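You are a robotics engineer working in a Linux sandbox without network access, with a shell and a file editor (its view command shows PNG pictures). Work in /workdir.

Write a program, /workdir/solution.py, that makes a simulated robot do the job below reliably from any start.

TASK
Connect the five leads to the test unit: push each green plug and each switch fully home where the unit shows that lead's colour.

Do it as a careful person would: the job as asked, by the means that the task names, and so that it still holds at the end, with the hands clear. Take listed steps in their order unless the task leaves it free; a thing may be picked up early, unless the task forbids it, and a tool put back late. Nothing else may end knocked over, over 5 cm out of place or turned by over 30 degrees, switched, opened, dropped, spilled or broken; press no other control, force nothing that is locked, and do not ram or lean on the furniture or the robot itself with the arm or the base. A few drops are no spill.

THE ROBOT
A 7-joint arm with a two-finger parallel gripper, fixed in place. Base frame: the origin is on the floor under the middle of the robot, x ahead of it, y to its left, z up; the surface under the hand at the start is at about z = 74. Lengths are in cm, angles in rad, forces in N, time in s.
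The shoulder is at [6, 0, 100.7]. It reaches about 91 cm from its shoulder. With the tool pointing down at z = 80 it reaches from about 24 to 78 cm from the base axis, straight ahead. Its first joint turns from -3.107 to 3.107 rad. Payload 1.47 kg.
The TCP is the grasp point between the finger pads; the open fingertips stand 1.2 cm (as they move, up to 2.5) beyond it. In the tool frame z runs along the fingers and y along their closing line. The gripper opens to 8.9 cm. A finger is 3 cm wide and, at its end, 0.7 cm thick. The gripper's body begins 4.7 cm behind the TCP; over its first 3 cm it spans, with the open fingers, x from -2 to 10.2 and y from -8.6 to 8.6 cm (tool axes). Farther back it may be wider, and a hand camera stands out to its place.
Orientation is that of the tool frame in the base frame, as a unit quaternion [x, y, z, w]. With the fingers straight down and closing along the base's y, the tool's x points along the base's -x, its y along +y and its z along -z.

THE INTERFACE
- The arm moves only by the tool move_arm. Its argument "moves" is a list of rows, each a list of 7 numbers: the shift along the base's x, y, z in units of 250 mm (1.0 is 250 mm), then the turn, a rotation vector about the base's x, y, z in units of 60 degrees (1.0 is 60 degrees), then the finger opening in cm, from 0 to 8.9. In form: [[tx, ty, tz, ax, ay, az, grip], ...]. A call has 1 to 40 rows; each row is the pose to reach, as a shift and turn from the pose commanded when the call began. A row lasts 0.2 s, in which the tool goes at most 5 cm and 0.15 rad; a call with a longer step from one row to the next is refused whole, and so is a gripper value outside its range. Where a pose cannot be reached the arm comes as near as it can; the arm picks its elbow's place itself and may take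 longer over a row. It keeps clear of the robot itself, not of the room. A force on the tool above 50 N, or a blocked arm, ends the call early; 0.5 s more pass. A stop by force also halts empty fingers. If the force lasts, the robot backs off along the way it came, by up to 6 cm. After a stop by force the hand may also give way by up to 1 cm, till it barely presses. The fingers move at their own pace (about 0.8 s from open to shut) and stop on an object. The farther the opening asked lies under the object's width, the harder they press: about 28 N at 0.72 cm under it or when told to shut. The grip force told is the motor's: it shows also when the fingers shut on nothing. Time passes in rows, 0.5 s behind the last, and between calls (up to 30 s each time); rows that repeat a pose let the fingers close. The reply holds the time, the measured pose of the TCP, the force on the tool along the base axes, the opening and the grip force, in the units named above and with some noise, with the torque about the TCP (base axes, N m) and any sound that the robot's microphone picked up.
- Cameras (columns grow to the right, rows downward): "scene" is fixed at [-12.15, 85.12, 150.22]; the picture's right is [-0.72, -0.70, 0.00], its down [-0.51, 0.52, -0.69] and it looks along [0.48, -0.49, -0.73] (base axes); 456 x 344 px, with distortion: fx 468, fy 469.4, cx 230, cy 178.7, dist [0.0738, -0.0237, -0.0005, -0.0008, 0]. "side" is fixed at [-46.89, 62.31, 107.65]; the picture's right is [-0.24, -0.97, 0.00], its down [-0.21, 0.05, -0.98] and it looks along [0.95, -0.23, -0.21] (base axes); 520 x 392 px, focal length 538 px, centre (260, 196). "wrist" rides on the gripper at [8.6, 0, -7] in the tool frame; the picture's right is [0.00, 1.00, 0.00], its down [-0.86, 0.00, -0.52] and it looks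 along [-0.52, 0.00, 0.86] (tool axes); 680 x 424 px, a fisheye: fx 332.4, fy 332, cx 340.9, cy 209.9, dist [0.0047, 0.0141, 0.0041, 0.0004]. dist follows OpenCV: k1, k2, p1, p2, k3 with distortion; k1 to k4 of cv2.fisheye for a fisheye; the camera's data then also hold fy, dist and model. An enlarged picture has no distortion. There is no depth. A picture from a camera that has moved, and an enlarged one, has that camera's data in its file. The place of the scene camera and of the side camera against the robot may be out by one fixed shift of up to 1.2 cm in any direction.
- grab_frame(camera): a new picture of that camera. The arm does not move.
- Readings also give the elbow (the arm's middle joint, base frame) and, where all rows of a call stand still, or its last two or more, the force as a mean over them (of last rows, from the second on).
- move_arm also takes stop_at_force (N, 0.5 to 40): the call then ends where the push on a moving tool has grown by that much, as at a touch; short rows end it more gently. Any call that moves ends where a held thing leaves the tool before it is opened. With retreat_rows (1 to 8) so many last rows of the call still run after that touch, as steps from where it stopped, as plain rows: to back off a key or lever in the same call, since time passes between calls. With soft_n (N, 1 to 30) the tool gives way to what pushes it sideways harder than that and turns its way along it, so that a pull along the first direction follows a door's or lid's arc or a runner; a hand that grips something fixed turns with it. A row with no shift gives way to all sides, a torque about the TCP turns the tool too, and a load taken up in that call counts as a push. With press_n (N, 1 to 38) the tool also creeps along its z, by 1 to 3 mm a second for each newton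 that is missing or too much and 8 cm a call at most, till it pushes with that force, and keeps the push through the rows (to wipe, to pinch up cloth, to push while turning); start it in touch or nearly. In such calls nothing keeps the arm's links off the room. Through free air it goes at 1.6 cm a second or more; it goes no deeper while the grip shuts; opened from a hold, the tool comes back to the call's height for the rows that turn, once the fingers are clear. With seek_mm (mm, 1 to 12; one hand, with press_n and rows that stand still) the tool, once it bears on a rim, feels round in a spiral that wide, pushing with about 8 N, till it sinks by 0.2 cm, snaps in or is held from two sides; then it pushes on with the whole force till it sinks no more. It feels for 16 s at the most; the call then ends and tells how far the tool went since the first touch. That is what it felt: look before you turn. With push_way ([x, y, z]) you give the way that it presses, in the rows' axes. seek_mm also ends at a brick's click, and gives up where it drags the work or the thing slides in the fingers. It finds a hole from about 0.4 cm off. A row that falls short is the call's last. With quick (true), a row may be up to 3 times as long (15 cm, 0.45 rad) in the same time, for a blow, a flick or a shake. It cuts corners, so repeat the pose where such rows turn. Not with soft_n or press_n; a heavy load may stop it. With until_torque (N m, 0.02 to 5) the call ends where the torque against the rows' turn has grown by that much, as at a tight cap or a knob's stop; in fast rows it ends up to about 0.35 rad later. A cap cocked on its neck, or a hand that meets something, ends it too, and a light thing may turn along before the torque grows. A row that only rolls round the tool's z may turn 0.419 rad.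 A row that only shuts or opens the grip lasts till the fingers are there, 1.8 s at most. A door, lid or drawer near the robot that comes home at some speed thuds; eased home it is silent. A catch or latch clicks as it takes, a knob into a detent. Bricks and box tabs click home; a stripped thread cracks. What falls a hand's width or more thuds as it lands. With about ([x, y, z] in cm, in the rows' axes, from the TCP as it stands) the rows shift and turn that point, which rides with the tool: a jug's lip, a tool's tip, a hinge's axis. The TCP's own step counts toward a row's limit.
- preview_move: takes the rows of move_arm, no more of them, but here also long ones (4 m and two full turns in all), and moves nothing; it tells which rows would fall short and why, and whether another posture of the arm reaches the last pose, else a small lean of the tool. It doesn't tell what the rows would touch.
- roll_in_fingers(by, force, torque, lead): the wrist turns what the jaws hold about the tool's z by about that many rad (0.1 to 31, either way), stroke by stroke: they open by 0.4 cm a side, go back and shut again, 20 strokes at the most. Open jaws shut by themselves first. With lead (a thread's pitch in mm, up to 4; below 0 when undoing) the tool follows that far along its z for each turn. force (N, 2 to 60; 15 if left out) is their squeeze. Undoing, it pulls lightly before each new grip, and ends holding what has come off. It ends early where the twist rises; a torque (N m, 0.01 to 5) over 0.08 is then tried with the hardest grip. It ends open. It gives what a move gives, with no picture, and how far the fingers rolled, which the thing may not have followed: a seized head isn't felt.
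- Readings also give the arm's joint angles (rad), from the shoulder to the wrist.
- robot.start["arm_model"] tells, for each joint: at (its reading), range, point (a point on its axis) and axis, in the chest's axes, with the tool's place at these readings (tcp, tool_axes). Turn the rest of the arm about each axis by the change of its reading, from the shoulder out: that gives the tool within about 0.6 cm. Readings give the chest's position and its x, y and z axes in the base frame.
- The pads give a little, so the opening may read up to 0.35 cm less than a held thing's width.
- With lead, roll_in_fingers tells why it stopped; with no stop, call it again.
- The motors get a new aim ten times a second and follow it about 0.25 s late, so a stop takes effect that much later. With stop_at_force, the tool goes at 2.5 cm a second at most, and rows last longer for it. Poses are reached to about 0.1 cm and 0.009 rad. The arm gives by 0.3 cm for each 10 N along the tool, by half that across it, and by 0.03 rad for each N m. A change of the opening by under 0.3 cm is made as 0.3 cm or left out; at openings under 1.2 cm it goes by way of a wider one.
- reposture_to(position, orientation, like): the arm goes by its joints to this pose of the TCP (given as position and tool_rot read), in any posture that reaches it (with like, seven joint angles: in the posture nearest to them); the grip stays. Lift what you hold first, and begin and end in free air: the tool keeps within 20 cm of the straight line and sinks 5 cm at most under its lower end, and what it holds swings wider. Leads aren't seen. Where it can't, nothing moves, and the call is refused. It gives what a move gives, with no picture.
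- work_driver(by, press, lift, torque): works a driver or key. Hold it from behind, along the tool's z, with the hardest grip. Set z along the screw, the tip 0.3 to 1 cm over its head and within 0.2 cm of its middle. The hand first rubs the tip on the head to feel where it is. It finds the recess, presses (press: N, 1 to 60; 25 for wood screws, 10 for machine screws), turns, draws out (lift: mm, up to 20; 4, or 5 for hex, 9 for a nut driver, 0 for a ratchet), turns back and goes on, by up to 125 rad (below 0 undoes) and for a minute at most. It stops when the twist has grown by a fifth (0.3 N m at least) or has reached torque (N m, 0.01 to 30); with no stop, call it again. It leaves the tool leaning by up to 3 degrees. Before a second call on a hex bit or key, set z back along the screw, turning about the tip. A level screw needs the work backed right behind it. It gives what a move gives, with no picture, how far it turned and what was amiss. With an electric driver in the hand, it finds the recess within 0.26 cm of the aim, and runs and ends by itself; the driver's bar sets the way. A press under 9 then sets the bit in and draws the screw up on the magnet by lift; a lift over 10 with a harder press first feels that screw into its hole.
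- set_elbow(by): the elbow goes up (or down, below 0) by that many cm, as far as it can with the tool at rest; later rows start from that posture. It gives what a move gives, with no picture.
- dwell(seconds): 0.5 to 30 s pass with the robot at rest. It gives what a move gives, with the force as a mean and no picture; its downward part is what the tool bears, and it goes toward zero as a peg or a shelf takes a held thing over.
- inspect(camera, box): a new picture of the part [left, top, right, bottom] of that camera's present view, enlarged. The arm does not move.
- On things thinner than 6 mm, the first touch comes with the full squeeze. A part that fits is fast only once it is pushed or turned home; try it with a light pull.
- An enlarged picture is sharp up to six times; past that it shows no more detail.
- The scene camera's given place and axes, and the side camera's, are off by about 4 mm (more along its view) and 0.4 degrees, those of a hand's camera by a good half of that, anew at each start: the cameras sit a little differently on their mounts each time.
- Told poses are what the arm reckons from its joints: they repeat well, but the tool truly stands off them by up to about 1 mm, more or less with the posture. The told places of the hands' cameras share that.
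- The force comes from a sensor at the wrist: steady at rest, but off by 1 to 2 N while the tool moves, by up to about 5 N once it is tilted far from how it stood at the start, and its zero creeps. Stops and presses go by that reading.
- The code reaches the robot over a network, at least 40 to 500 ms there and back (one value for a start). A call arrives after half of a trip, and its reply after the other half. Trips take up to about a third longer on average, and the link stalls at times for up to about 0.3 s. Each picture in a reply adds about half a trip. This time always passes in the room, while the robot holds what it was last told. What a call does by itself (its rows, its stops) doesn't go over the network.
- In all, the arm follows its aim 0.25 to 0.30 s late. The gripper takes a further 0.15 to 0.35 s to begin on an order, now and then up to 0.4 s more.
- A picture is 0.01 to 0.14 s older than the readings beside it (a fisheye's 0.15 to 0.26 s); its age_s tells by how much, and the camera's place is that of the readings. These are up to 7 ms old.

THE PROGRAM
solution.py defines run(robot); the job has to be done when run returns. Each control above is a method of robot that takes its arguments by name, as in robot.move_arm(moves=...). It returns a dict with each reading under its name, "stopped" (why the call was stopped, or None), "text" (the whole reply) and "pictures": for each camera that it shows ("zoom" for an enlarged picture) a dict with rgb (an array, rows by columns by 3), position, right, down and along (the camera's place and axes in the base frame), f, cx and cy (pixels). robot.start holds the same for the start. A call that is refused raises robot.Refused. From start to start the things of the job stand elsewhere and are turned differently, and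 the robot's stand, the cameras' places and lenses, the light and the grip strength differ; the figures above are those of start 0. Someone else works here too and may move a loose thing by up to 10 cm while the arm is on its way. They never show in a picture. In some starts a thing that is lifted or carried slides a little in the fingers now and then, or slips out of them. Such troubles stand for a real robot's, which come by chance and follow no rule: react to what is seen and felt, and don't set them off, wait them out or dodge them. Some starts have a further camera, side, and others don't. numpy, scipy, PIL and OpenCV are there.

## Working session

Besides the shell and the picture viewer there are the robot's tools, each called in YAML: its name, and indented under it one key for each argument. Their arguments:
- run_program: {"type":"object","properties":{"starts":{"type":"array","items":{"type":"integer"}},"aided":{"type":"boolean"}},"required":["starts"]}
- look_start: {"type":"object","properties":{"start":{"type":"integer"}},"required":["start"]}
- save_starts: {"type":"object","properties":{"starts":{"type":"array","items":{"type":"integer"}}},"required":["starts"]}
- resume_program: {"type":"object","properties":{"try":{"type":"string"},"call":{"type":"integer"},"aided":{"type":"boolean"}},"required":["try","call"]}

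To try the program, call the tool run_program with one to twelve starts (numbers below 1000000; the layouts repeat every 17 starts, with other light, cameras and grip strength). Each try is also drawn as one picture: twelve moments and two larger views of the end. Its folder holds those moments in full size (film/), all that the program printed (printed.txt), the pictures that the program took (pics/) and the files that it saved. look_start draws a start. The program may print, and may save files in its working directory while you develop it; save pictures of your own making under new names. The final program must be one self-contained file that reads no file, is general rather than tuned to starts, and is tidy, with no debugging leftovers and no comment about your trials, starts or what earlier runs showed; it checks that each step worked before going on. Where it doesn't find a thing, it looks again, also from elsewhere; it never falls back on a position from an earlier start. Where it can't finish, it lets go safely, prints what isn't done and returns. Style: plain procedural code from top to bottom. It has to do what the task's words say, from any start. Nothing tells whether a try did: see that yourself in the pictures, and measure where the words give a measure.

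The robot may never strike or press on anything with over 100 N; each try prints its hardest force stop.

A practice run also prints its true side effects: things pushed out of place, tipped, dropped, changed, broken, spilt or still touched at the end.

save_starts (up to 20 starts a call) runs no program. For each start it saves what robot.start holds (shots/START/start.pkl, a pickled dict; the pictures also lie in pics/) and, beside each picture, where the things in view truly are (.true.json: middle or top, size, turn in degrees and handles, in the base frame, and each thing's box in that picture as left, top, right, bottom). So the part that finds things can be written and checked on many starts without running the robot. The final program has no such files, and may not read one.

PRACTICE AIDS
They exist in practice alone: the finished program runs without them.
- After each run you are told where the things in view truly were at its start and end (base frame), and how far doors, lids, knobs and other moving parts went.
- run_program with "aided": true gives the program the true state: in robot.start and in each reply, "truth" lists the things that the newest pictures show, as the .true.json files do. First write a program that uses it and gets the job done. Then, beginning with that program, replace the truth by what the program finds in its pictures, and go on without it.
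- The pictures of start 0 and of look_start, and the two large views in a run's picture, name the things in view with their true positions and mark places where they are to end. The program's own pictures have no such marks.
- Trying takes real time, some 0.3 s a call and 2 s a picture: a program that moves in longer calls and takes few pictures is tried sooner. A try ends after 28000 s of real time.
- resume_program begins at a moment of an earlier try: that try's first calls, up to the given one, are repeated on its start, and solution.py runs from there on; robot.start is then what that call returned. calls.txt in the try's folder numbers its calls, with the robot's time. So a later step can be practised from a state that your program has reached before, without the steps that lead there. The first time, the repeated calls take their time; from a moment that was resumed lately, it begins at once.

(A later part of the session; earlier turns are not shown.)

```bash
cd /workdir && cat src/i_act*
```

```text
# Taking, moving and pushing home

def heard(job, sound):
    return any(sound in line for line in job['reading']['text'].splitlines() if line.startswith('heard'))


def holding(job):
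    return job['reading']['gripper_width'] > 0.04


def fingertips(job):
    """The pose in the unit's frame of the middle of the fingertips."""
    return inverse(job['unit']) @ here(job) @ pose((0, job['centre'], FINGER_REACH)) @ hand((0, 0, 0))


def let_go(job):
    set_opening(job, WORK_OPENING)
    rise(job)


def carry(job, stops):
    """Takes the fingertips through some poses and heights. Returns False if the lead held them back or slipped out."""
    for place, height in stops:
        target = within_reach(job, hand_at(job, place, height))
        if not move(job, target, 0.6, hold=0, stop_at_force=MOST_PULL) or not holding(job):
            say(job, '!! stopped')  # dev
            return False
    return True


def take(job, hold):
    """Brings the fingers down on both sides of a hold and shuts them. Returns False if they got nothing.

    Fingers that shut on top of a round connector would squeeze it away, so they shut only when all the way down.
    """
    high, above, down = (hand_at(job, hold['pose'], hold['height'] + more) for more in (7.5, 2, 0))
    job['opening'] = hold['opening']
    go_over(job, hand_at(job, hold['pose'], TRAVEL_HEIGHT + 2))
    move(job, high)
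    if not move(job, above, 0.5, stop_at_force=5):
        return False
    move_exactly(job, above)
    move(job, down, 0.3, stop_at_force=4)
    say(job, 'down')  # dev
    if distance_to(job, down) > 0.5 or here(job)[2, 3] - down[2, 3] > 0.25:
        return False
    if hold['opening'] == CABLE_OPENING and job['reading']['stopped'] is None:
        move(job, hand_at(job, hold['pose'], -0.25), 0.06, stop_at_force=2.5)
        say(job, 'touch')  # dev
    set_opening(job, 0.0)
    say(job, 'grip')  # dev
    if not holding(job):
        move(job, above, 0.3)
    return holding(job)


def lay_down(job, place):
    """Lowers what the fingers hold onto the table at a pose in the unit's frame and lets go."""
    move(job, hand_at(job, place, GRIP_HEIGHT), 0.4, stop_at_force=4)
    let_go(job)


def draw_clear(job, end, holds, paths):
    """Draws a connector backward, by its body or its cable, out of what crowds it.

    One that has snagged before is taken farther back and raised, so that it slips out nose down.
    """
    snagged = job['snags'][end] > 1
    hold = min(holds, key=lambda hold: hold['cost'] + 0.04 * snagged * abs(hold['behind'] - 11))
    goal = choose_resting_place(job, end, hold, paths)
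    dev_hold(job, end, hold, goal)  # dev
    if not take(job, hold):
        job['failed holds'][end] += [hold['pose'][:2, 3]] * 4
        let_go(job)
        return
    first, last = (7, 7) if snagged else (0.8, 1.6)
    if carry(job, [(hold['pose'] @ pose((-2, 0, 0)), hold['height'] + first), (goal, hold['height'] + last)]):
        job['snags'][end] = 0
    else:
        job['snags'][end] += 2
        job['failed holds'][end].append(hold['pose'][:2, 3])
    lay_down(job, fingertips(job))


def turn_upright(job, end, hold, roll):
    """Takes a connector that lies on its side, leans the hand over and lets it slide off the lower finger."""
    dev_hold(job, end, hold, hold['pose'])  # dev
    job['snags'][end] += 1
    leaning = hold['pose'] @ pose(roll=-math.copysign(0.65, roll))
    if take(job, hold) and carry(job, [(hold['pose'], 4), (leaning, 4)]):
        move(job, hand_at(job, leaning, 1.3), 0.2, stop_at_force=3)
        say(job, 'leaning')  # dev
    set_opening(job, BODY_OPENING)
    move(job, here(job) @ pose((0, 0, -5)), 0.6)
    rise(job)


def turning(place, yaw, height):
    """Stops that turn the hand on the spot to a yaw, by way of facing the unit."""
    return [(pose(place[:3, 3], between), height) for between in np.linspace(angles(place)[0], yaw, 3)[1:]]


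def lift_out(job, end, start):
    """Lifts a lead by one end till it hangs free of the others, and lays it down on top of them, toward its socket."""
    meets = crossings(job, end[1])
    spot = np.clip(meets.mean(0) if len(meets) else job['cables'][end][-1], (-27, -26), (-9, 26))
    way = choose_laying_way(job, end)
    dev_way(job, way)  # dev
    halfway, above = (pose((*point, 0), angles(start)[0]) for point in ((start[:2, 3] + spot) / 2, spot))
    yaw = angles(way[0][0])[0]
    rising = [(start, 3), (halfway, 10), (above, 19), (above, 32), (above, HANGING_LENGTH + 3)]
    rising += turning(above, yaw, HANGING_LENGTH + 4) + [(pose(above[:3, 3], yaw), HANGING_LENGTH + 11)]
    if not carry(job, rising):
        return holding(job) and carry(job, way[-2:])
    straighten(job)
    dev_look(job)  # dev
    carry(job, [(way[0][0], HANGING_LENGTH + 6)])
    straighten(job)
    return carry(job, way)


def measure_held(job, end, held):
    """Where the connector sits in the fingers, as its pose in the tool's frame, or None if it isn't seen there."""
    guess = here(job) @ held
    view = look(job, apply(guess, (-1.5, 0, 0)), 2.6)
    parts = connector_model(*end, sleeve=None)
    place, share = guess, 0.0
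    for pitch in (0, 0.2, -0.2):
        start = shift_onto_edges(view, parts, guess @ pose((-3, 0, 0), pitch=pitch) @ pose((3, 0, 0)), 1.0)
        found = fit(view, parts, start, (0.3, 0.2, 0.2, 0.1, 0.1, 0.03), (0.3, 0.2, 0.15, 0.1, 0.06, 0.05),
                    pivot=(-3, 0, 0))
        if found[1] > share + 0.03:
            place, share = found
    debug('    held', share, apply(inverse(guess), place[:3, 3]), np.degrees(angles(inverse(guess) @ place)))
    return inverse(here(job)) @ place if share > 0.6 else None


def push_home(job, end, mouth, held):
    """Pushes the held connector in by small steps, giving way sideways. Returns True if it snapped in.

    The snap may come a little short of the stop, so the push goes on until it has grown well beyond that.
    """
    axes = mouth[:3, :3]
    rest = np.array(job['reading']['wrist_force'])
    line = here(job)[:3, 3]
    force, snapped, enough = np.zeros(3), False, MOST_PUSH
    log = []  # dev
    for _ in range(28):
        aside = axes.T @ (here(job)[:3, 3] - line)
        give = np.clip(aside + force / 50, -0.2, 0.2) - aside
        move(job, pose(axes @ (0.22, give[1], give[2])) @ here(job))
        force = axes.T @ (job['reading']['wrist_force'] - rest)
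        push, depth = -force[0], apply(inverse(mouth), (here(job) @ held)[:3, 3])[0]
        log.append('(%.2f|%.0f %.0f %.0f%s)' % (depth, *force, ' S' if heard(job, 'snap') else ''))  # dev
        if heard(job, 'snap'):
            snapped, enough = True, min(enough, push + SEATING_PUSH)
        blocked = push > 30 and depth < 0.1
        if blocked or push > enough or depth > KINDS[end[0]]['depth'] + 0.7:
            break
    debug('    push', *log)
    for _ in range(4):
        force = job['reading']['wrist_force'] - rest
        if np.linalg.norm(force) < 2:
            break
        move(job, pose(force / 26) @ here(job))
    return snapped


def bring_to_socket(job, end, start):
    """Carries the held connector to the front of its socket. Returns False if the lead snagged or slipped out.

    A lead's second end goes by a high arc, which lifts its cable off whatever that lies on.
    """
    y, yaw = job['sockets'][end], angles(start)[0]
    if partner(end) not in job['depths']:
        carried = lift_out(job, end, start)
    elif job['snags'][end]:
        carried = carry(job, [(start, CARRY_HEIGHT + 3), (pose((-6, y, 0)), CARRY_HEIGHT + 3)])
    else:
        peak = np.array([-14, (2 * y + job['sockets'][partner(end)]) / 3, 0])
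        carried = carry(job, [(start, 3), (pose((start[:3, 3] + peak) / 2, 0.8 * yaw), 14),
                              (pose(peak, 0.5 * yaw), 28), (pose((-8, y, 0)), 15)])
    if carried and carry(job, [(pose((-6, y, 0)), CARRY_HEIGHT)]):
        return True
    if holding(job):
        job['snags'][end] += 1
        move(job, hand_at(job, start, CARRY_HEIGHT), 2)
        lay_down(job, start)
    return False


def insert(job, end, held):
    """Lines the held connector up with its socket by sight and pushes it home. Returns True if it snapped in."""
    mouth = job['unit'] @ pose((0, job['sockets'][end], 0))
    for lower in (0, 0.15, -0.15, 0.3):
        move(job, mouth @ pose((-2, 0, 3)) @ inverse(held), 1.5)
        held = measure_held(job, end, held)
        if held is None:
            break
        job['centre'] = grip_point(end, held)[1]
        mouth = socket_seen(job, look(job), end)
        job['table'] = mouth[2, 3] - SOCKET_HEIGHT
        move(job, mouth @ pose((-1.0, 0, -lower)) @ inverse(held), 1.5)
        if not move_exactly(job, mouth @ pose((-0.35, 0, -lower)) @ inverse(held)):
            break
        if push_home(job, end, mouth, held):
            return True
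        move(job, mouth @ pose((-1.5, 0, 0)) @ inverse(held), 0.5)
    return False


def connect(job, end, place, hold):
    """Takes a connector by its grip, carries it to its socket and pushes it home.

    A lead goes in plug first. Taken by its switch, it is only laid out anew, to bring its plug within reach.
    """
    dev_hold(job, end, hold, None)  # dev
    taken = take(job, hold) and abs(job['reading']['gripper_width'] - KINDS[end[0]]['width']) < 0.25
    if not taken or fingertips(job)[2, 3] + SOCKET_HEIGHT > hold['height'] + 0.25:
        job['failed holds'][end] += [hold['pose'][:2, 3]] * 2
        let_go(job)
        return
    held = inverse(here(job)) @ job['unit'] @ place
    if not bring_to_socket(job, end, hold['pose']):
        return
    if (end[0] == 'plug' or partner(end) in job['depths']) and insert(job, end, held):
        job['snapped'].add(end)
        let_go(job)
        return
    behind = pose((-20, job['sockets'][end], 0))
    carry(job, [(behind, CARRY_HEIGHT)])
    lay_down(job, behind)


def press_again(job, end):
    """Pushes a connector home that stands proud of its socket."""
    y, size = job['sockets'][end], KINDS[end[0]]
    view_from(job, (0, y, 0), 18, 0)
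    view = look(job)
    mouth, depth = socket_seen(job, view, end), depth_in_socket(job, view, end)
    debug('    PROUD', tag(end), job['depths'][end], depth)
    if depth is None or depth > LEAST_DEPTH:
        return
    if take(job, {'pose': pose((depth + size['grip'], y, 0)), 'height': SOCKET_HEIGHT - 0.3, 'opening': BODY_OPENING}):
        push_home(job, end, mouth, inverse(here(job)) @ mouth @ pose((depth, 0, 0)))
    let_go(job)


def fetch_by_cable(job, end):
    """Hauls in a connector that isn't to be seen, by the cable that comes from its partner's socket."""
    y = job['sockets'][partner(end)]
    view_from(job, (-18, y, -SOCKET_HEIGHT), 26, 0)
    view = look(job)
    seen = {'place': home_place(job, partner(end)), 'chart': make_chart(job, view), 'eye': eye_of(job, view)}
    holds = [hold for hold in list_holds(job, partner(end), seen) if hold['behind'] > 16]
    if holds and take(job, hold := min(holds, key=lambda hold: hold['clutter'] - 0.02 * hold['behind'])):
        dev_hold(job, end, hold, hold['pose'])  # dev
        goal = pose((-14, y + 4 * side_of(job, partner(end)), 0), angles(hold['pose'])[0])
        carry(job, [(hold['pose'], 4), (goal, 10), (goal, 3)])
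        lay_down(job, fingertips(job))
    let_go(job)


def work_on(job, end, paths):
    """One step for a loose connector: connects it if it lies well for that, else draws it clear or turns it upright."""
    seen = examine(job, end)
    if seen is None:
        job['looked in vain'][end] |= around_point(grip_point(end, job['loose'][end]), 3)
        return
    job['looked in vain'].clear()
    job['loose'][end] = seen['place']
    _, pitch, roll = angles(seen['place'])
    holds = list_holds(job, end, seen)
    if paths or job['snags'][end] > 1 or holds[0]['clutter'] > 0.08 or abs(pitch) > MOST_PITCH or not seen['sure']:
        draw_clear(job, end, holds, paths)
    elif abs(roll) > MOST_ROLL and (end[0] == 'plug' or partner(end) in job['depths']):
        turn_upright(job, end, holds[0], roll)
    else:
        connect(job, end, seen['place'], holds[0])


def next_step(job):
    """Looks the table over and does the one thing that is due. Returns False if there is nothing left to try."""
    survey_table(job, SURVEY_SPOTS)
    if len(job['depths']) + len(job['loose']) < len(job['sockets']):
        survey_table(job, SEARCH_SPOTS)
    left = [end for end in job['sockets'] if job['tries'][end] < MOST_TRIES]
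    loose = [end for end in left if end in job['loose']]
    proud = [end for end in left if job['depths'].get(end, 1) < LEAST_DEPTH]
    hidden = [end for end in left if end not in job['loose'] | job['depths'] and partner(end) in job['depths']]
    if proud:
        job['tries'][proud[0]] += 3
        press_again(job, proud[0])
    elif loose:
        end, paths = choose_step(job, loose)
        job['shifts' if paths else 'tries'][end] += 1
        work_on(job, end, paths)
    elif hidden:
        job['tries'][hidden[0]] += 2
        job['looked in vain'].clear()
        fetch_by_cable(job, hidden[0])
    return bool(proud or loose or hidden)


def new_job(robot):
    """All that the program knows and remembers, in one dict."""
    start = robot.start
    wrist = start['pictures'].get('wrist') or robot.grab_frame(camera='wrist')['pictures']['wrist']
    return {'robot': robot, 'reading': start, 'opening': FULL_OPENING, 'table': SURFACE, 'lens': make_view(wrist),
            'camera': inverse(tool_pose(start)) @ camera_pose(wrist), 'mount': np.eye(4), 'centre': 0.0,
            'shoulder': np.add(start['chest position'], start['arm_model']['point'][0]),
            'depths': {}, 'snapped': set(), 'failed holds': collections.defaultdict(list),
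            'looked in vain': collections.defaultdict(lambda: np.zeros(CHART_SHAPE, bool)),
            'tries': collections.Counter(), 'shifts': collections.Counter(), 'snags': collections.Counter()}


def run(robot):
    job = new_job(robot)
    dev_begin(job)  # dev
    if not survey_unit(job):
        print('Nothing is connected: the test unit could not be made out.')
        return
    try:
        for _ in range(MOST_STEPS):
            if not next_step(job):
                break
        else:
            survey_table(job, SURVEY_SPOTS)
    except robot.Refused as refusal:
        print('The robot refused a move:', refusal)
        if job['opening'] == 0:
            lay_down(job, fingertips(job))
        rise(job)
    dev_end(job)  # dev
    undone = [name_of(end) for end in job['sockets'] if job['depths'].get(end, 0) < LEAST_DEPTH]
    print('Not pushed home: ' + ', '.join(undone) if undone else 'All five leads are connected.')
```

run_program:
  starts: [124,125,126,127,128,129,130,131,132,133,134,135]
  aided: false

```text
start 124: the program ran to its end; ended at 1287 s after 621 calls; force stops 0; side effects: none; picture: runs/030_start124/film.png
truly, at the start (base frame, cm): white test lead middle [19.2, 51.1, 74.3]; white lead plug middle [29.0, 58.7, 74.7], turned -64.0 degrees; white lead switch middle [32.2, 54.7, 74.5], turned -64.0 degrees; red test lead middle [31.8, 42.8, 74.3]; red lead plug middle [38.1, 53.5, 74.7], turned -42.0 degrees; red lead switch middle [42.5, 51.0, 74.5], turned -42.0 degrees; orange test lead middle [39.2, 37.6, 74.3]; orange lead plug middle [46.7, 47.6, 74.7], turned -49.0 degrees; orange lead switch middle [50.8, 44.5, 74.5], turned -49.0 degrees; blue test lead middle [47.1, 28.3, 74.3]; blue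 lead plug middle [52.9, 39.3, 74.7], turned -40.0 degrees; blue lead switch middle [57.5, 36.9, 74.5], turned -40.0 degrees; yellow test lead middle [49.3, 14.3, 74.3]; yellow lead plug middle [53.7, 26.0, 74.7], turned -33.0 degrees; yellow lead switch middle [58.5, 24.2, 74.5], turned -33.0 degrees
truly, at the end (base frame, cm): white test lead middle [43.5, 38.5, 75.9]; white lead plug middle [43.4, 54.0, 78.0], turned -45.0 degrees; white lead switch middle [59.7, 39.2, 78.0], turned -45.0 degrees; red test lead middle [38.2, 47.2, 75.9]; red lead plug middle [32.8, 64.6, 78.0], turned -45.0 degrees; red lead switch middle [56.2, 42.7, 78.0], turned -45.0 degrees; orange test lead middle [49.5, 33.8, 75.9]; orange lead plug middle [46.9, 50.4, 78.0], turned -44.0 degrees; orange lead switch middle [66.8, 32.1, 78.0], turned -45.0 degrees; blue test lead middle [36.5, 45.7, 75.7]; blue lead plug middle [36.3, 61.1, 78.0], turned -45.0 degrees; blue lead switch middle [52.6, 46.3, 78.0], turned -45.0 degrees; yellow test lead middle [45.2, 40.1, 76.0]; yellow lead plug middle [39.8, 57.5, 77.9], turned -45.0 degrees; yellow lead switch middle [63.2, 35.6, 78.0], turned -45.0 degrees; yellow tray middle [20.5, 73.5, 75.2], turned -45.0 degrees
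All five leads are connected.

start 125: the program ran to its end; ended at 1449 s after 737 calls; force stops 0; side effects: none; picture: runs/030_start125/film.png
truly, at the start (base frame, cm): white test lead middle [31.7, 23.2, 74.3]; white lead plug middle [44.1, 24.2, 74.7], turned -97.0 degrees; white lead switch middle [44.5, 19.1, 74.5], turned -97.0 degrees; red test lead middle [37.2, 14.1, 74.3]; red lead plug middle [49.5, 12.4, 74.7], turned -110.0 degrees; red lead switch middle [48.8, 7.3, 74.5], turned -110.0 degrees; orange test lead middle [33.5, 1.9, 74.3]; orange lead plug middle [45.9, 2.5, 74.7], turned -99.0 degrees; orange lead switch middle [46.2, -2.6, 74.5], turned -99.0 degrees; blue test lead middle [34.4, -14.5, 74.3]; blue lead plug middle [45.3, -8.4, 74.7], turned -73.0 degrees; blue lead switch middle [47.8, -12.9, 74.5], turned -73.0 degrees; yellow test lead middle [34.7, -24.5, 74.3]; yellow lead plug middle [46.9, -21.6, 74.7], turned -89.0 degrees; yellow lead switch middle [48.0, -26.6, 74.5], turned -89.0 degrees
truly, at the end (base frame, cm): white test lead middle [43.0, -3.5, 75.8]; white lead plug middle [53.8, 7.5, 78.0], turned -90.0 degrees; white lead switch middle [54.9, -14.5, 78.0], turned -90.0 degrees; red test lead middle [45.3, 6.4, 75.9]; red lead plug middle [53.8, 22.5, 78.0], turned -89.0 degrees; red lead switch middle [54.9, -9.5, 78.0], turned -90.0 degrees; orange test lead middle [43.9, -11.5, 75.9]; orange lead plug middle [53.8, 2.5, 78.0], turned -90.0 degrees; orange lead switch middle [54.9, -24.5, 78.0], turned -90.0 degrees; blue test lead middle [43.0, 6.5, 75.7]; blue lead plug middle [53.8, 17.5, 77.9], turned -90.0 degrees; blue lead switch middle [54.9, -4.5, 78.0], turned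 -90.0 degrees; yellow test lead middle [45.2, -3.6, 76.5]; yellow lead plug middle [53.8, 12.5, 78.0], turned -89.0 degrees; yellow lead switch middle [54.9, -19.5, 78.0], turned -90.0 degrees; yellow tray middle [51.5, 37.5, 75.2], turned -90.0 degrees
All five leads are connected.

start 126: the program ran to its end; ended at 1383 s after 682 calls; force stops 0; side effects: none; picture: runs/030_start126/film.png
truly, at the start (base frame, cm): white test lead middle [34.9, 19.4, 74.3]; white lead plug middle [47.3, 20.7, 74.7], turned -96.0 degrees; white lead switch middle [47.8, 15.6, 74.5], turned -96.0 degrees; red test lead middle [40.9, 7.5, 74.3]; red lead plug middle [52.7, 11.4, 74.7], turned -84.0 degrees; red lead switch middle [54.3, 6.6, 74.5], turned -84.0 degrees; orange test lead middle [42.0, 0.5, 74.3]; orange lead plug middle [54.3, 2.6, 74.7], turned -92.0 degrees; orange lead switch middle [55.1, -2.5, 74.5], turned -92.0 degrees; blue test lead middle [36.6, -13.9, 74.3]; blue lead plug middle [47.7, -7.8, 74.7], turned -73.0 degrees; blue lead switch middle [49.9, -12.3, 74.5], turned -73.0 degrees; yellow test lead middle [30.7, -16.3, 74.3]; yellow lead plug middle [42.3, -11.8, 74.7], turned -90.0 degrees; yellow lead switch middle [44.3, -17.5, 74.5], turned -81.0 degrees
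truly, at the end (base frame, cm): white test lead middle [48.0, -3.5, 75.9]; white lead plug middle [58.8, 7.5, 78.0], turned -90.0 degrees; white lead switch middle [59.9, -14.5, 78.0], turned -90.0 degrees; red test lead middle [50.4, 6.4, 75.9]; red lead plug middle [58.8, 22.5, 78.0], turned -90.0 degrees; red lead switch middle [59.9, -9.5, 78.0], turned -90.0 degrees; orange test lead middle [48.9, -11.1, 76.0]; orange lead plug middle [58.8, 2.5, 78.0], turned -90.0 degrees; orange lead switch middle [59.9, -24.5, 78.0], turned -90.0 degrees; blue test lead middle [48.1, 6.5, 75.6]; blue lead plug middle [58.8, 17.5, 78.0], turned -90.0 degrees; blue lead switch middle [59.9, -4.5, 78.0], turned -90.0 degrees; yellow test lead middle [50.3, -3.6, 76.1]; yellow lead plug middle [58.8, 12.5, 78.0], turned -89.0 degrees; yellow lead switch middle [59.9, -19.5, 78.0], turned -91.0 degrees; yellow tray middle [56.5, 37.5, 75.2], turned -90.0 degrees
All five leads are connected.

start 127: the program ran to its end; ended at 1539 s after 830 calls; force stops 0; side effects: none; picture: runs/030_start127/film.png
truly, at the start (base frame, cm): white test lead middle [33.8, 26.6, 74.3]; white lead plug middle [46.3, 26.6, 74.7], turned -102.0 degrees; white lead switch middle [46.3, 21.5, 74.5], turned -102.0 degrees; red test lead middle [32.6, 12.8, 74.3]; red lead plug middle [44.4, 16.7, 74.7], turned -84.0 degrees; red lead switch middle [46.0, 11.8, 74.5], turned -84.0 degrees; orange test lead middle [37.0, 5.3, 74.3]; orange lead plug middle [49.2, 8.0, 74.7], turned -90.0 degrees; orange lead switch middle [50.3, 3.0, 74.5], turned -90.0 degrees; blue test lead middle [33.6, -4.6, 74.4]; blue lead plug middle [45.7, -1.6, 74.7], turned -91.0 degrees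; blue lead switch middle [47.0, -7.3, 74.6], turned -91.0 degrees; yellow test lead middle [35.9, -9.6, 74.3]; yellow lead plug middle [48.0, -12.3, 74.7], turned -112.0 degrees; yellow lead switch middle [47.0, -17.4, 74.5], turned -115.0 degrees
truly, at the end (base frame, cm): white test lead middle [43.0, 1.5, 75.9]; white lead plug middle [53.8, 12.5, 78.0], turned -90.0 degrees; white lead switch middle [54.9, -9.5, 78.0], turned -90.0 degrees; red test lead middle [45.3, 11.1, 75.8]; red lead plug middle [53.8, 27.5, 78.0], turned -89.0 degrees; red lead switch middle [54.9, -4.5, 78.0], turned -90.0 degrees; orange test lead middle [43.9, -6.1, 75.9]; orange lead plug middle [53.8, 7.5, 78.0], turned -90.0 degrees; orange lead switch middle [54.9, -19.5, 78.0], turned -90.0 degrees; blue test lead middle [43.1, 11.5, 75.7]; blue lead plug middle [53.8, 22.5, 78.0], turned -90.0 degrees; blue lead switch middle [54.9, 0.5, 78.0], turned -90.0 degrees; yellow test lead middle [45.3, 1.4, 76.1]; yellow lead plug middle [53.8, 17.5, 78.0], turned -90.0 degrees; yellow lead switch middle [54.9, -14.5, 78.0], turned -90.0 degrees; yellow tray middle [51.5, 42.5, 75.2], turned -90.0 degrees
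All five leads are connected.

start 128: the program ran to its end; ended at 1250 s after 669 calls; force stops 0; side effects: none; picture: runs/030_start128/film.png
truly, at the start (base frame, cm): white test lead middle [10.1, 60.8, 74.3]; white lead plug middle [21.4, 66.3, 74.7], turned -76.0 degrees; white lead switch middle [23.6, 61.6, 74.5], turned -76.0 degrees; red test lead middle [26.3, 40.0, 74.3]; red lead plug middle [28.9, 52.2, 74.7], turned -24.0 degrees; red lead switch middle [33.9, 51.2, 74.5], turned -24.0 degrees; orange test lead middle [33.6, 30.7, 74.4]; orange lead plug middle [35.3, 43.1, 74.7], turned -20.0 degrees; orange lead switch middle [40.4, 42.4, 74.5], turned -21.0 degrees; blue test lead middle [35.1, 27.5, 74.3]; blue lead plug middle [42.0, 37.9, 74.7], turned -43.0 degrees; blue lead switch middle [46.2, 35.1, 74.5], turned -43.0 degrees; yellow test lead middle [40.3, 18.8, 74.3]; yellow lead plug middle [46.3, 29.7, 74.7], turned -41.0 degrees; yellow lead switch middle [50.8, 27.2, 74.5], turned -41.0 degrees
truly, at the end (base frame, cm): white test lead middle [36.4, 38.5, 76.0]; white lead plug middle [36.3, 54.0, 78.0], turned -45.0 degrees; white lead switch middle [52.6, 39.2, 78.0], turned -45.0 degrees; red test lead middle [31.1, 47.1, 75.9]; red lead plug middle [25.7, 64.6, 78.0], turned -44.0 degrees; red lead switch middle [49.1, 42.7, 78.0], turned -45.0 degrees; orange test lead middle [42.5, 33.8, 75.9]; orange lead plug middle [39.8, 50.4, 78.0], turned -45.0 degrees; orange lead switch middle [59.7, 32.1, 78.0], turned -45.0 degrees; blue test lead middle [29.4, 45.6, 75.7]; blue lead plug middle [29.2, 61.1, 78.0], turned -45.0 degrees; blue lead switch middle [45.6, 46.2, 78.0], turned -45.0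 degrees; yellow test lead middle [38.1, 40.1, 76.1]; yellow lead plug middle [32.8, 57.5, 78.0], turned -45.0 degrees; yellow lead switch middle [56.2, 35.6, 78.0], turned -45.0 degrees; yellow tray middle [13.4, 73.5, 75.2], turned -45.0 degrees
All five leads are connected.

start 129: the program ran to its end; ended at 2387 s after 1154 calls; force stops 0; side effects: none; picture: runs/030_start129/film.png
truly, at the start (base frame, cm): white test lead middle [21.0, 37.9, 74.3]; white lead plug middle [27.9, 48.3, 74.7], turned -46.0 degrees; white lead switch middle [32.2, 45.4, 74.5], turned -45.0 degrees; red test lead middle [31.3, 43.0, 74.3]; red lead plug middle [38.2, 53.7, 74.7], turned -44.0 degrees; red lead switch middle [41.8, 50.9, 74.5], turned -44.0 degrees; orange test lead middle [34.9, 31.3, 74.3]; orange lead plug middle [40.9, 42.3, 74.7], turned -40.0 degrees; orange lead switch middle [45.4, 39.9, 74.5], turned -41.0 degrees; blue test lead middle [36.9, 39.9, 74.4]; blue lead plug middle [46.1, 48.4, 74.7], turned -56.0 degrees; blue lead switch middle [49.5, 44.6, 74.5], turned -60.0 degrees; yellow test lead middle [59.9, 17.3, 74.3]; yellow lead plug middle [63.5, 29.2, 74.7], turned -29.0 degrees; yellow lead switch middle [68.4, 27.7, 74.5], turned -29.0 degrees
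truly, at the end (base frame, cm): white test lead middle [43.7, 39.1, 75.8]; white lead plug middle [43.3, 53.9, 77.9], turned -45.0 degrees; white lead switch middle [59.7, 39.2, 78.0], turned -45.0 degrees; red test lead middle [38.3, 47.1, 75.8]; red lead plug middle [32.8, 64.6, 78.0], turned -44.0 degrees; red lead switch middle [56.2, 42.7, 78.0], turned -45.0 degrees; orange test lead middle [49.6, 33.9, 75.7]; orange lead plug middle [46.9, 50.4, 78.0], turned -45.0 degrees; orange lead switch middle [66.8, 32.1, 78.0], turned -45.0 degrees; blue test lead middle [2.7, 41.4, 56.5]; blue lead plug middle [10.0, 44.8, 75.0], turned 109.0 degrees; blue lead switch middle [3.2, 43.2, 33.9], turned -120.0 degrees; yellow test lead middle [45.2, 40.0, 76.2]; yellow lead plug middle [39.8, 57.5, 77.9], turned -45.0 degrees; yellow lead switch middle [63.2, 35.6, 78.0], turned -45.0 degrees; yellow tray middle [20.5, 73.5, 75.2], turned -45.0 degrees
Not pushed home: the blue lead's plug, the blue lead's switch

start 130: the program ran to its end; ended at 1343 s after 664 calls; force stops 0; side effects: none; picture: runs/030_start130/film.png
truly, at the start (base frame, cm): white test lead middle [42.5, 30.0, 74.3]; white lead plug middle [54.5, 26.6, 74.7], turned -117.0 degrees; white lead switch middle [53.1, 21.7, 74.5], turned -117.0 degrees; red test lead middle [41.8, 9.1, 74.3]; red lead plug middle [54.2, 10.6, 74.7], turned -95.0 degrees; red lead switch middle [54.8, 5.5, 74.5], turned -95.0 degrees; orange test lead middle [38.1, -5.9, 74.3]; orange lead plug middle [47.9, 0.8, 74.7], turned -67.0 degrees; orange lead switch middle [51.5, -2.4, 74.5], turned -73.0 degrees; blue test lead middle [40.1, -10.7, 74.3]; blue lead plug middle [52.8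, -9.7, 74.7], turned -90.0 degrees; blue lead switch middle [52.7, -14.8, 74.5], turned -95.0 degrees; yellow test lead middle [42.0, -22.4, 74.3]; yellow lead plug middle [54.0, -19.1, 74.7], turned -87.0 degrees; yellow lead switch middle [55.4, -24.0, 74.5], turned -87.0 degrees
truly, at the end (base frame, cm): white test lead middle [48.1, -3.5, 75.7]; white lead plug middle [58.8, 7.5, 78.0], turned -90.0 degrees; white lead switch middle [59.9, -14.5, 78.0], turned -90.0 degrees; red test lead middle [50.3, 6.4, 75.9]; red lead plug middle [58.8, 22.5, 78.0], turned -89.0 degrees; red lead switch middle [59.9, -9.5, 78.0], turned -90.0 degrees; orange test lead middle [48.9, -11.1, 76.0]; orange lead plug middle [58.8, 2.5, 78.0], turned -90.0 degrees; orange lead switch middle [59.9, -24.5, 78.0], turned -90.0 degrees; blue test lead middle [48.1, 6.5, 75.7]; blue lead plug middle [58.8, 17.5, 78.0], turned -90.0 degrees; blue lead switch middle [59.9, -4.5, 78.0], turned -90.0 degrees; yellow test lead middle [50.2, -3.6, 76.4]; yellow lead plug middle [58.8, 12.5, 78.0], turned -90.0 degrees; yellow lead switch middle [59.9, -19.5, 78.0], turned -90.0 degrees; yellow tray middle [56.5, 37.5, 75.2], turned -90.0 degrees
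All five leads are connected.

start 131: the program ran to its end; ended at 1365 s after 724 calls; force stops 0; side effects: none; picture: runs/030_start131/film.png
truly, at the start (base frame, cm): white test lead middle [29.5, 33.2, 74.3]; white lead plug middle [29.2, 45.6, 74.7], turned -12.0 degrees; white lead switch middle [34.3, 45.9, 74.5], turned -11.0 degrees; red test lead middle [30.9, 28.6, 74.4]; red lead plug middle [36.6, 39.9, 74.7], turned -38.0 degrees; red lead switch middle [41.0, 37.4, 74.5], turned -40.0 degrees; orange test lead middle [41.9, 25.2, 74.3]; orange lead plug middle [49.1, 35.4, 74.7], turned -47.0 degrees; orange lead switch middle [53.3, 32.5, 74.5], turned -47.0 degrees; blue test lead middle [51.4, 17.0, 74.3]; blue lead plug middle [55.8, 28.7, 74.7], turned -33.0 degrees; blue lead switch middle [60.6, 26.9, 74.5], turned -33.0 degrees; yellow test lead middle [57.7, 10.1, 74.3]; yellow lead plug middle [63.1, 21.3, 74.7], turned -37.0 degrees; yellow lead switch middle [67.7, 19.1, 74.5], turned -37.0 degrees; yellow tray middle [24.0, 62.9, 75.2], turned -45.0 degrees
truly, at the end (base frame, cm): white test lead middle [47.0, 28.2, 75.6]; white lead plug middle [46.9, 43.4, 78.0], turned -45.0 degrees; white lead switch middle [63.2, 28.6, 78.0], turned -45.0 degrees; red test lead middle [41.7, 36.5, 76.0]; red lead plug middle [36.3, 54.0, 78.0], turned -45.0 degrees; red lead switch middle [59.7, 32.1, 78.0], turned -45.0 degrees; orange test lead middle [53.3, 23.0, 75.8]; orange lead plug middle [50.4, 39.8, 78.0], turned -45.0 degrees; orange lead switch middle [70.3, 21.5, 78.0], turned -45.0 degrees; blue test lead middle [40.0, 35.0, 75.9]; blue lead plug middle [39.8, 50.4, 78.0], turned -45.0 degrees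; blue lead switch middle [56.2, 35.6, 78.0], turned -45.0 degrees; yellow test lead middle [48.6, 29.4, 76.5]; yellow lead plug middle [43.4, 46.9, 78.0], turned -45.0 degrees; yellow lead switch middle [66.8, 25.0, 78.0], turned -45.0 degrees; yellow tray middle [24.0, 62.9, 75.2], turned -45.0 degrees
All five leads are connected.

start 132: the program ran to its end; ended at 1489 s after 709 calls; force stops 0; side effects: none; picture: runs/030_start132/film.png
truly, at the start (base frame, cm): white test lead middle [30.4, 8.1, 74.3]; white lead plug middle [40.1, 15.8, 74.7], turned -63.0 degrees; white lead switch middle [43.3, 11.9, 74.5], turned -64.0 degrees; red test lead middle [28.9, 4.6, 74.5]; red lead plug middle [43.1, 5.7, 74.7], turned -90.0 degrees; red lead switch middle [39.7, 0.4, 74.5], turned -86.0 degrees; orange test lead middle [36.8, -7.2, 74.3]; orange lead plug middle [48.8, -3.8, 74.7], turned -86.0 degrees; orange lead switch middle [50.2, -8.7, 74.5], turned -86.0 degrees; blue test lead middle [34.1, -15.5, 74.3]; blue lead plug middle [46.4, -13.4, 74.7], turned -93.0 degrees; blue lead switch middle [47.3, -18.4, 74.5], turned -93.0 degrees; yellow test lead middle [31.5, -25.0, 74.3]; yellow lead plug middle [43.6, -22.3, 74.7], turned -90.0 degrees; yellow lead switch middle [44.7, -27.3, 74.5], turned -90.0 degrees
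truly, at the end (base frame, cm): white test lead middle [43.0, -8.6, 76.0]; white lead plug middle [53.8, 2.5, 77.9], turned -90.0 degrees; white lead switch middle [54.9, -19.5, 78.0], turned -90.0 degrees; red test lead middle [45.3, 1.4, 75.9]; red lead plug middle [53.8, 17.5, 77.9], turned -90.0 degrees; red lead switch middle [54.9, -14.5, 78.0], turned -90.0 degrees; orange test lead middle [44.0, -16.1, 75.9]; orange lead plug middle [53.8, -2.5, 78.0], turned -90.0 degrees; orange lead switch middle [54.9, -29.5, 78.0], turned -90.0 degrees; blue test lead middle [43.1, 1.5, 75.7]; blue lead plug middle [53.8, 12.5, 78.0], turned -90.0 degrees; blue lead switch middle [54.9, -9.5, 78.0], turned -90.0 degrees; yellow test lead middle [45.3, -8.6, 76.1]; yellow lead plug middle [53.8, 7.5, 78.0], turned -90.0 degrees; yellow lead switch middle [54.9, -24.5, 78.0], turned -90.0 degrees; yellow tray middle [51.5, 32.5, 75.2], turned -90.0 degrees
All five leads are connected.

start 133: the program ran to its end; ended at 1369 s after 646 calls; force stops 0; side effects: none; picture: runs/030_start133/film.png
truly, at the start (base frame, cm): white test lead middle [10.3, 46.7, 74.3]; white lead plug middle [14.2, 58.5, 74.7], turned -30.0 degrees; white lead switch middle [19.1, 56.9, 74.5], turned -30.0 degrees; red test lead middle [19.4, 50.1, 74.3]; red lead plug middle [25.1, 61.5, 74.7], turned -45.0 degrees; red lead switch middle [29.3, 58.7, 74.5], turned -45.0 degrees; orange test lead middle [25.0, 35.9, 74.3]; orange lead plug middle [29.8, 47.4, 74.7], turned -35.0 degrees; orange lead switch middle [34.5, 45.4, 74.5], turned -35.0 degrees; blue test lead middle [33.0, 29.2, 74.3]; blue lead plug middle [38.3, 40.5, 74.7], turned -37.0 degrees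; blue lead switch middle [42.9, 38.3, 74.5], turned -37.0 degrees; yellow test lead middle [37.1, 24.4, 74.3]; yellow lead plug middle [45.0, 34.1, 74.7], turned -51.0 degrees; yellow lead switch middle [48.9, 30.8, 74.5], turned -53.0 degrees
truly, at the end (base frame, cm): white test lead middle [32.9, 42.1, 75.9]; white lead plug middle [32.8, 57.5, 78.0], turned -45.0 degrees; white lead switch middle [49.1, 42.7, 78.0], turned -45.0 degrees; red test lead middle [27.7, 50.6, 75.8]; red lead plug middle [22.2, 68.1, 78.0], turned -44.0 degrees; red lead switch middle [45.5, 46.3, 78.0], turned -45.0 degrees; orange test lead middle [38.9, 37.4, 75.9]; orange lead plug middle [36.3, 54.0, 78.0], turned -45.0 degrees; orange lead switch middle [56.2, 35.6, 78.0], turned -45.0 degrees; blue test lead middle [26.0, 49.1, 75.6]; blue lead plug middle [25.7, 64.6, 78.0], turned -45.0 degrees; blue lead switch middle [42.0, 49.8, 78.0], turned -45.0 degrees; yellow test lead middle [34.6, 43.6, 76.0]; yellow lead plug middle [29.2, 61.0, 78.0], turned -45.0 degrees; yellow lead switch middle [52.6, 39.2, 78.0], turned -45.0 degrees; yellow tray middle [9.9, 77.1, 75.2], turned -45.0 degrees
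All five leads are connected.

start 134: the program ran to its end; ended at 1397 s after 693 calls; force stops 0; side effects: none; picture: runs/030_start134/film.png
truly, at the start (base frame, cm): white test lead middle [22.6, 48.0, 74.3]; white lead plug middle [21.9, 60.4, 74.7], turned -9.0 degrees; white lead switch middle [27.0, 60.7, 74.5], turned -9.0 degrees; red test lead middle [29.6, 43.6, 74.3]; red lead plug middle [33.9, 55.5, 74.7], turned -32.0 degrees; red lead switch middle [38.3, 53.5, 74.5], turned -30.0 degrees; orange test lead middle [30.7, 37.1, 74.3]; orange lead plug middle [38.0, 47.1, 74.7], turned -45.0 degrees; orange lead switch middle [42.1, 44.3, 74.5], turned -48.0 degrees; blue test lead middle [39.0, 31.0, 74.3]; blue lead plug middle [45.8, 42.2, 74.7], turned -41.0 degrees; blue lead switch middle [49.5, 38.6, 74.5], turned -41.0 degrees; yellow test lead middle [45.4, 26.3, 74.3]; yellow lead plug middle [56.1, 32.6, 74.7], turned -69.0 degrees; yellow lead switch middle [58.9, 28.4, 74.5], turned -70.0 degrees
truly, at the end (base frame, cm): white test lead middle [39.9, 42.1, 76.0]; white lead plug middle [39.8, 57.5, 78.0], turned -45.0 degrees; white lead switch middle [56.1, 42.7, 78.1], turned -45.0 degrees; red test lead middle [34.6, 50.7, 75.9]; red lead plug middle [29.2, 68.1, 78.0], turned -45.0 degrees; red lead switch middle [52.6, 46.2, 78.0], turned -45.0 degrees; orange test lead middle [46.0, 37.4, 75.9]; orange lead plug middle [43.4, 54.0, 78.0], turned -45.0 degrees; orange lead switch middle [63.2, 35.6, 78.0], turned -45.0 degrees; blue test lead middle [33.0, 49.1, 75.7]; blue lead plug middle [32.8, 64.6, 78.0], turned -45.0 degrees; blue lead switch middle [49.1, 49.8, 78.0], turned -45.0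 degrees; yellow test lead middle [41.7, 43.6, 76.1]; yellow lead plug middle [36.3, 61.0, 77.9], turned -45.0 degrees; yellow lead switch middle [59.7, 39.2, 78.0], turned -45.0 degrees; yellow tray middle [17.0, 77.1, 75.2], turned -45.0 degrees
All five leads are connected.

start 135: the program ran to its end; ended at 1456 s after 776 calls; force stops 0; side effects: none; picture: runs/030_start135/film.png
truly, at the start (base frame, cm): white test lead middle [33.2, 43.3, 74.3]; white lead plug middle [34.0, 55.8, 74.7], turned -15.0 degrees; white lead switch middle [39.1, 55.5, 74.5], turned -15.0 degrees; red test lead middle [34.6, 41.7, 74.4]; red lead plug middle [43.1, 50.8, 74.7], turned -55.0 degrees; red lead switch middle [46.8, 47.3, 74.5], turned -55.0 degrees; orange test lead middle [35.6, 29.9, 74.3]; orange lead plug middle [43.3, 39.7, 74.7], turned -50.0 degrees; orange lead switch middle [47.3, 36.6, 74.5], turned -50.0 degrees; blue test lead middle [44.8, 21.7, 74.4]; blue lead plug middle [51.9, 31.8, 74.7], turned -49.0 degrees; blue lead switch middle [56.2, 29.0, 74.5], turned -48.0 degrees; yellow test lead middle [52.5, 22.1, 74.3]; yellow lead plug middle [63.5, 28.0, 74.7], turned -74.0 degrees; yellow lead switch middle [65.9, 23.5, 74.5], turned -74.0 degrees
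truly, at the end (base frame, cm): white test lead middle [47.2, 35.2, 75.4]; white lead plug middle [46.9, 50.4, 78.0], turned -45.0 degrees; white lead switch middle [63.2, 35.6, 78.0], turned -45.0 degrees; red test lead middle [41.8, 43.6, 75.9]; red lead plug middle [36.3, 61.0, 77.9], turned -45.0 degrees; red lead switch middle [59.7, 39.2, 78.0], turned -45.0 degrees; orange test lead middle [53.0, 30.3, 76.0]; orange lead plug middle [50.5, 46.9, 78.0], turned -45.0 degrees; orange lead switch middle [70.3, 28.6, 78.0], turned -45.0 degrees; blue test lead middle [40.0, 42.1, 75.8]; blue lead plug middle [39.8, 57.5, 78.0], turned -45.0 degrees; blue lead switch middle [56.1, 42.7, 78.0], turned -45.0 degrees; yellow test lead middle [48.8, 36.4, 76.4]; yellow lead plug middle [43.4, 54.0, 78.0], turned -45.0 degrees; yellow lead switch middle [66.8, 32.1, 78.0], turned -45.0 degrees; yellow tray middle [24.0, 70.0, 75.2], turned -45.0 degrees
All five leads are connected.
```

View /workdir/runs/030_start129/film.png

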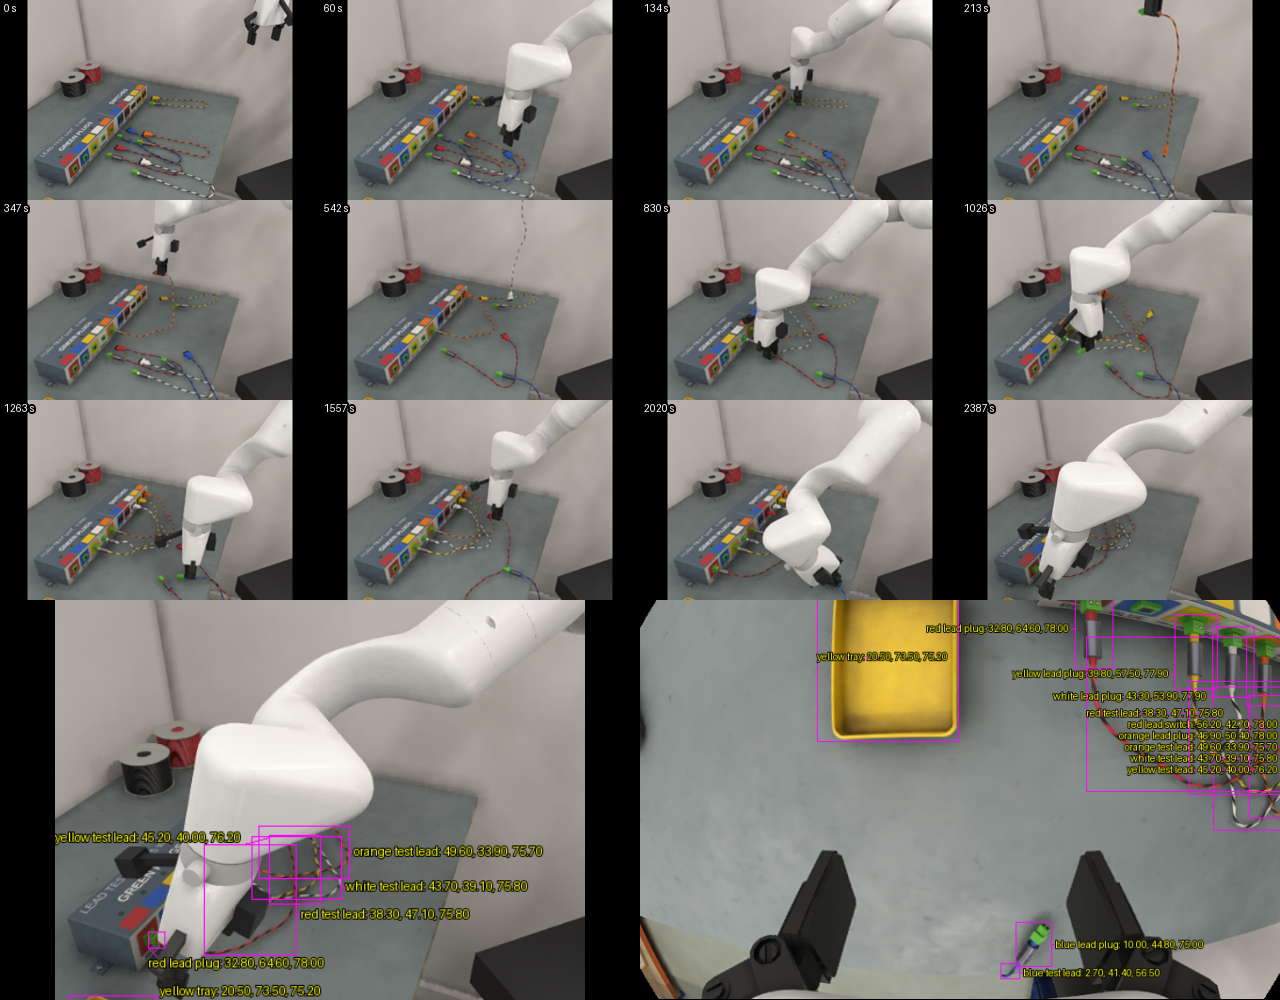

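```bash
cd /workdir; cp solution.py solution_030.txt; cp -r src src_030; ls runs/030_start129 | head; ls runs/030_start129/pics | wc -l; head -30 runs/030_start129/calls.txt; cat t_g.py; cat t_z.py; cat sm.sh; cat lg.sh
```

```text
calls.txt
film
film.png
pics
printed.txt
solution.py
598
1 5.2 s move_arm
2 7.0 s reposture_to
3 8.8 s move_arm
4 10.1 s move_arm
5 10.4 s grab_frame
6 11.0 s grab_frame
7 13.8 s move_arm
8 14.1 s grab_frame
9 16.7 s move_arm
10 16.9 s grab_frame
11 19.5 s move_arm
12 19.8 s grab_frame
13 28.8 s move_arm
14 29.1 s grab_frame
15 29.7 s inspect
16 32.3 s move_arm
17 33.7 s move_arm
18 36.9 s move_arm
19 38.2 s move_arm
20 40.6 s move_arm
21 43.0 s move_arm
22 44.6 s move_arm
23 54.2 s move_arm
24 56.1 s move_arm
25 58.5 s move_arm
26 60.1 s move_arm
27 62.8 s move_arm
28 63.1 s grab_frame
29 65.7 s move_arm
30 66.0 s grab_frame
exec(open('dev.py').read())
run=sys.argv[1]; lo,hi=int(sys.argv[2]),int(sys.argv[3]); only=sys.argv[4:] 
calls=[int(l.split()[0]) for l in open(run+'/calls.txt') if l.split()[-1] in('grab_frame','inspect')]
files=sorted([f for f in os.listdir(run+'/pics') if f.endswith('.png') and not f.startswith('000')],key=lambda f:int(f.split('_')[0]))
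ims=[]
for c,f in zip(calls,files):
    if lo<=c<=hi and (not only or any(o in f for o in only)):
        im=cv2.imread(f'{run}/pics/{f}')[...,::-1]; s=min(600/im.shape[1],400/im.shape[0]); im=cv2.resize(im,None,fx=s,fy=s,interpolation=cv2.INTER_CUBIC)
        o=np.zeros((400,600,3),np.uint8); o[:im.shape[0],:im.shape[1]]=im[:400,:600]; cv2.putText(o,'%d %s'%(c,f),(4,20),0,0.6,(255,255,0),2); ims.append(o)
sheet(ims,3)
exec(open('dev.py').read())
# all enlarged pictures of some clean runs, small
for n,run in enumerate(sys.argv[1:]):
    calls=[int(l.split()[0]) for l in open(run+'/calls.txt') if l.split()[-1] in('grab_frame','inspect')]
    files=sorted([f for f in os.listdir(run+'/pics') if f.endswith('.png') and not f.startswith('000')],key=lambda f:int(f.split('_')[0]))
    ims=[];g=0
    for c,f in zip(calls,files):
        if 'zoom' not in f: g+=1; continue
        im=cv2.resize(cv2.imread(f'{run}/pics/{f}')[...,::-1],(170,170),interpolation=cv2.INTER_AREA); cv2.putText(im,'%d (%d)'%(c,g),(3,15),0,0.5,(255,255,0),1); ims.append(im); g=0
    sheet(ims,10,f'tmp/z{n}.png')
cv2.imwrite('tmp/a.png',np.vstack([np.pad(cv2.imread(f'tmp/z{n}.png'),((0,12),(0,0),(0,0)),constant_values=255) for n in range(len(sys.argv)-1)]))
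#!/bin/bash
# sm.sh RUNNUMBER : one line of events per start
python3 - "$@" <<'P'
import sys,glob,re
for f in sorted(sum((glob.glob('runs/%s*/log.txt'%a) for a in sys.argv[1:]),[]),key=lambda f:(f[5:8],int(f.split('start')[1].split('/')[0]))):
    out=[];n=0
    for l in open(f):
        t=l.split()
        if l.startswith('#'):
            n=int(t[0][1:]); lost=re.search(r'lost: \[(.*)\]',l).group(1).replace("'",'').replace(', ','')
            if lost: out.append('%d:lost(%s)'%(n,lost))
        elif t[0]=='CONNECT': out.append(t[1])
        elif t[0]=='DRAW': out.append('d'+t[1])
        elif t[0]=='!!': out.append('%d:!%s'%(n,t[1] if t[1]=='stopped' else ' '.join(t[2:5])))
        elif t[0] in('leaning','PROUD'): out.append('%d:%s'%(n,t[0]))
        elif t[0]=='push' and ' S)' not in l: out.append('%d:nosnap'%n)
        elif t[0]=='held' and float(t[1])<0.75: out.append('%d:held%s'%(n,t[1]))
        elif len(t)>4 and t[1]=='score':
            a=[float(x) for x in re.findall(r'-?\d+\.?\d*',l.split('] [')[1])]
            if float(t[4])<0.7 or abs(a[1])>15 or abs(a[2])>20: out.append('%d:(%s s%s p%.0f r%.0f)'%(n,t[0],t[4],a[1],a[2]))
    print(f.split('/')[1][:3],f.split('start')[1].split('/')[0],'[%d]'%n,' '.join(out)[:700])
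P
#!/bin/bash
# lg.sh RUN from to
awk -v a=${2:-1} -v b=${3:-99} '/^#/{n=substr($1,2)+0} n>=a && n<=b' runs/$1/log.txt | grep -v "^    seat\|^    push\|^    down\|^    touch\|^    held\|^    loose" | sed 's/  */ /g' | cut -c1-${W:-170}
```

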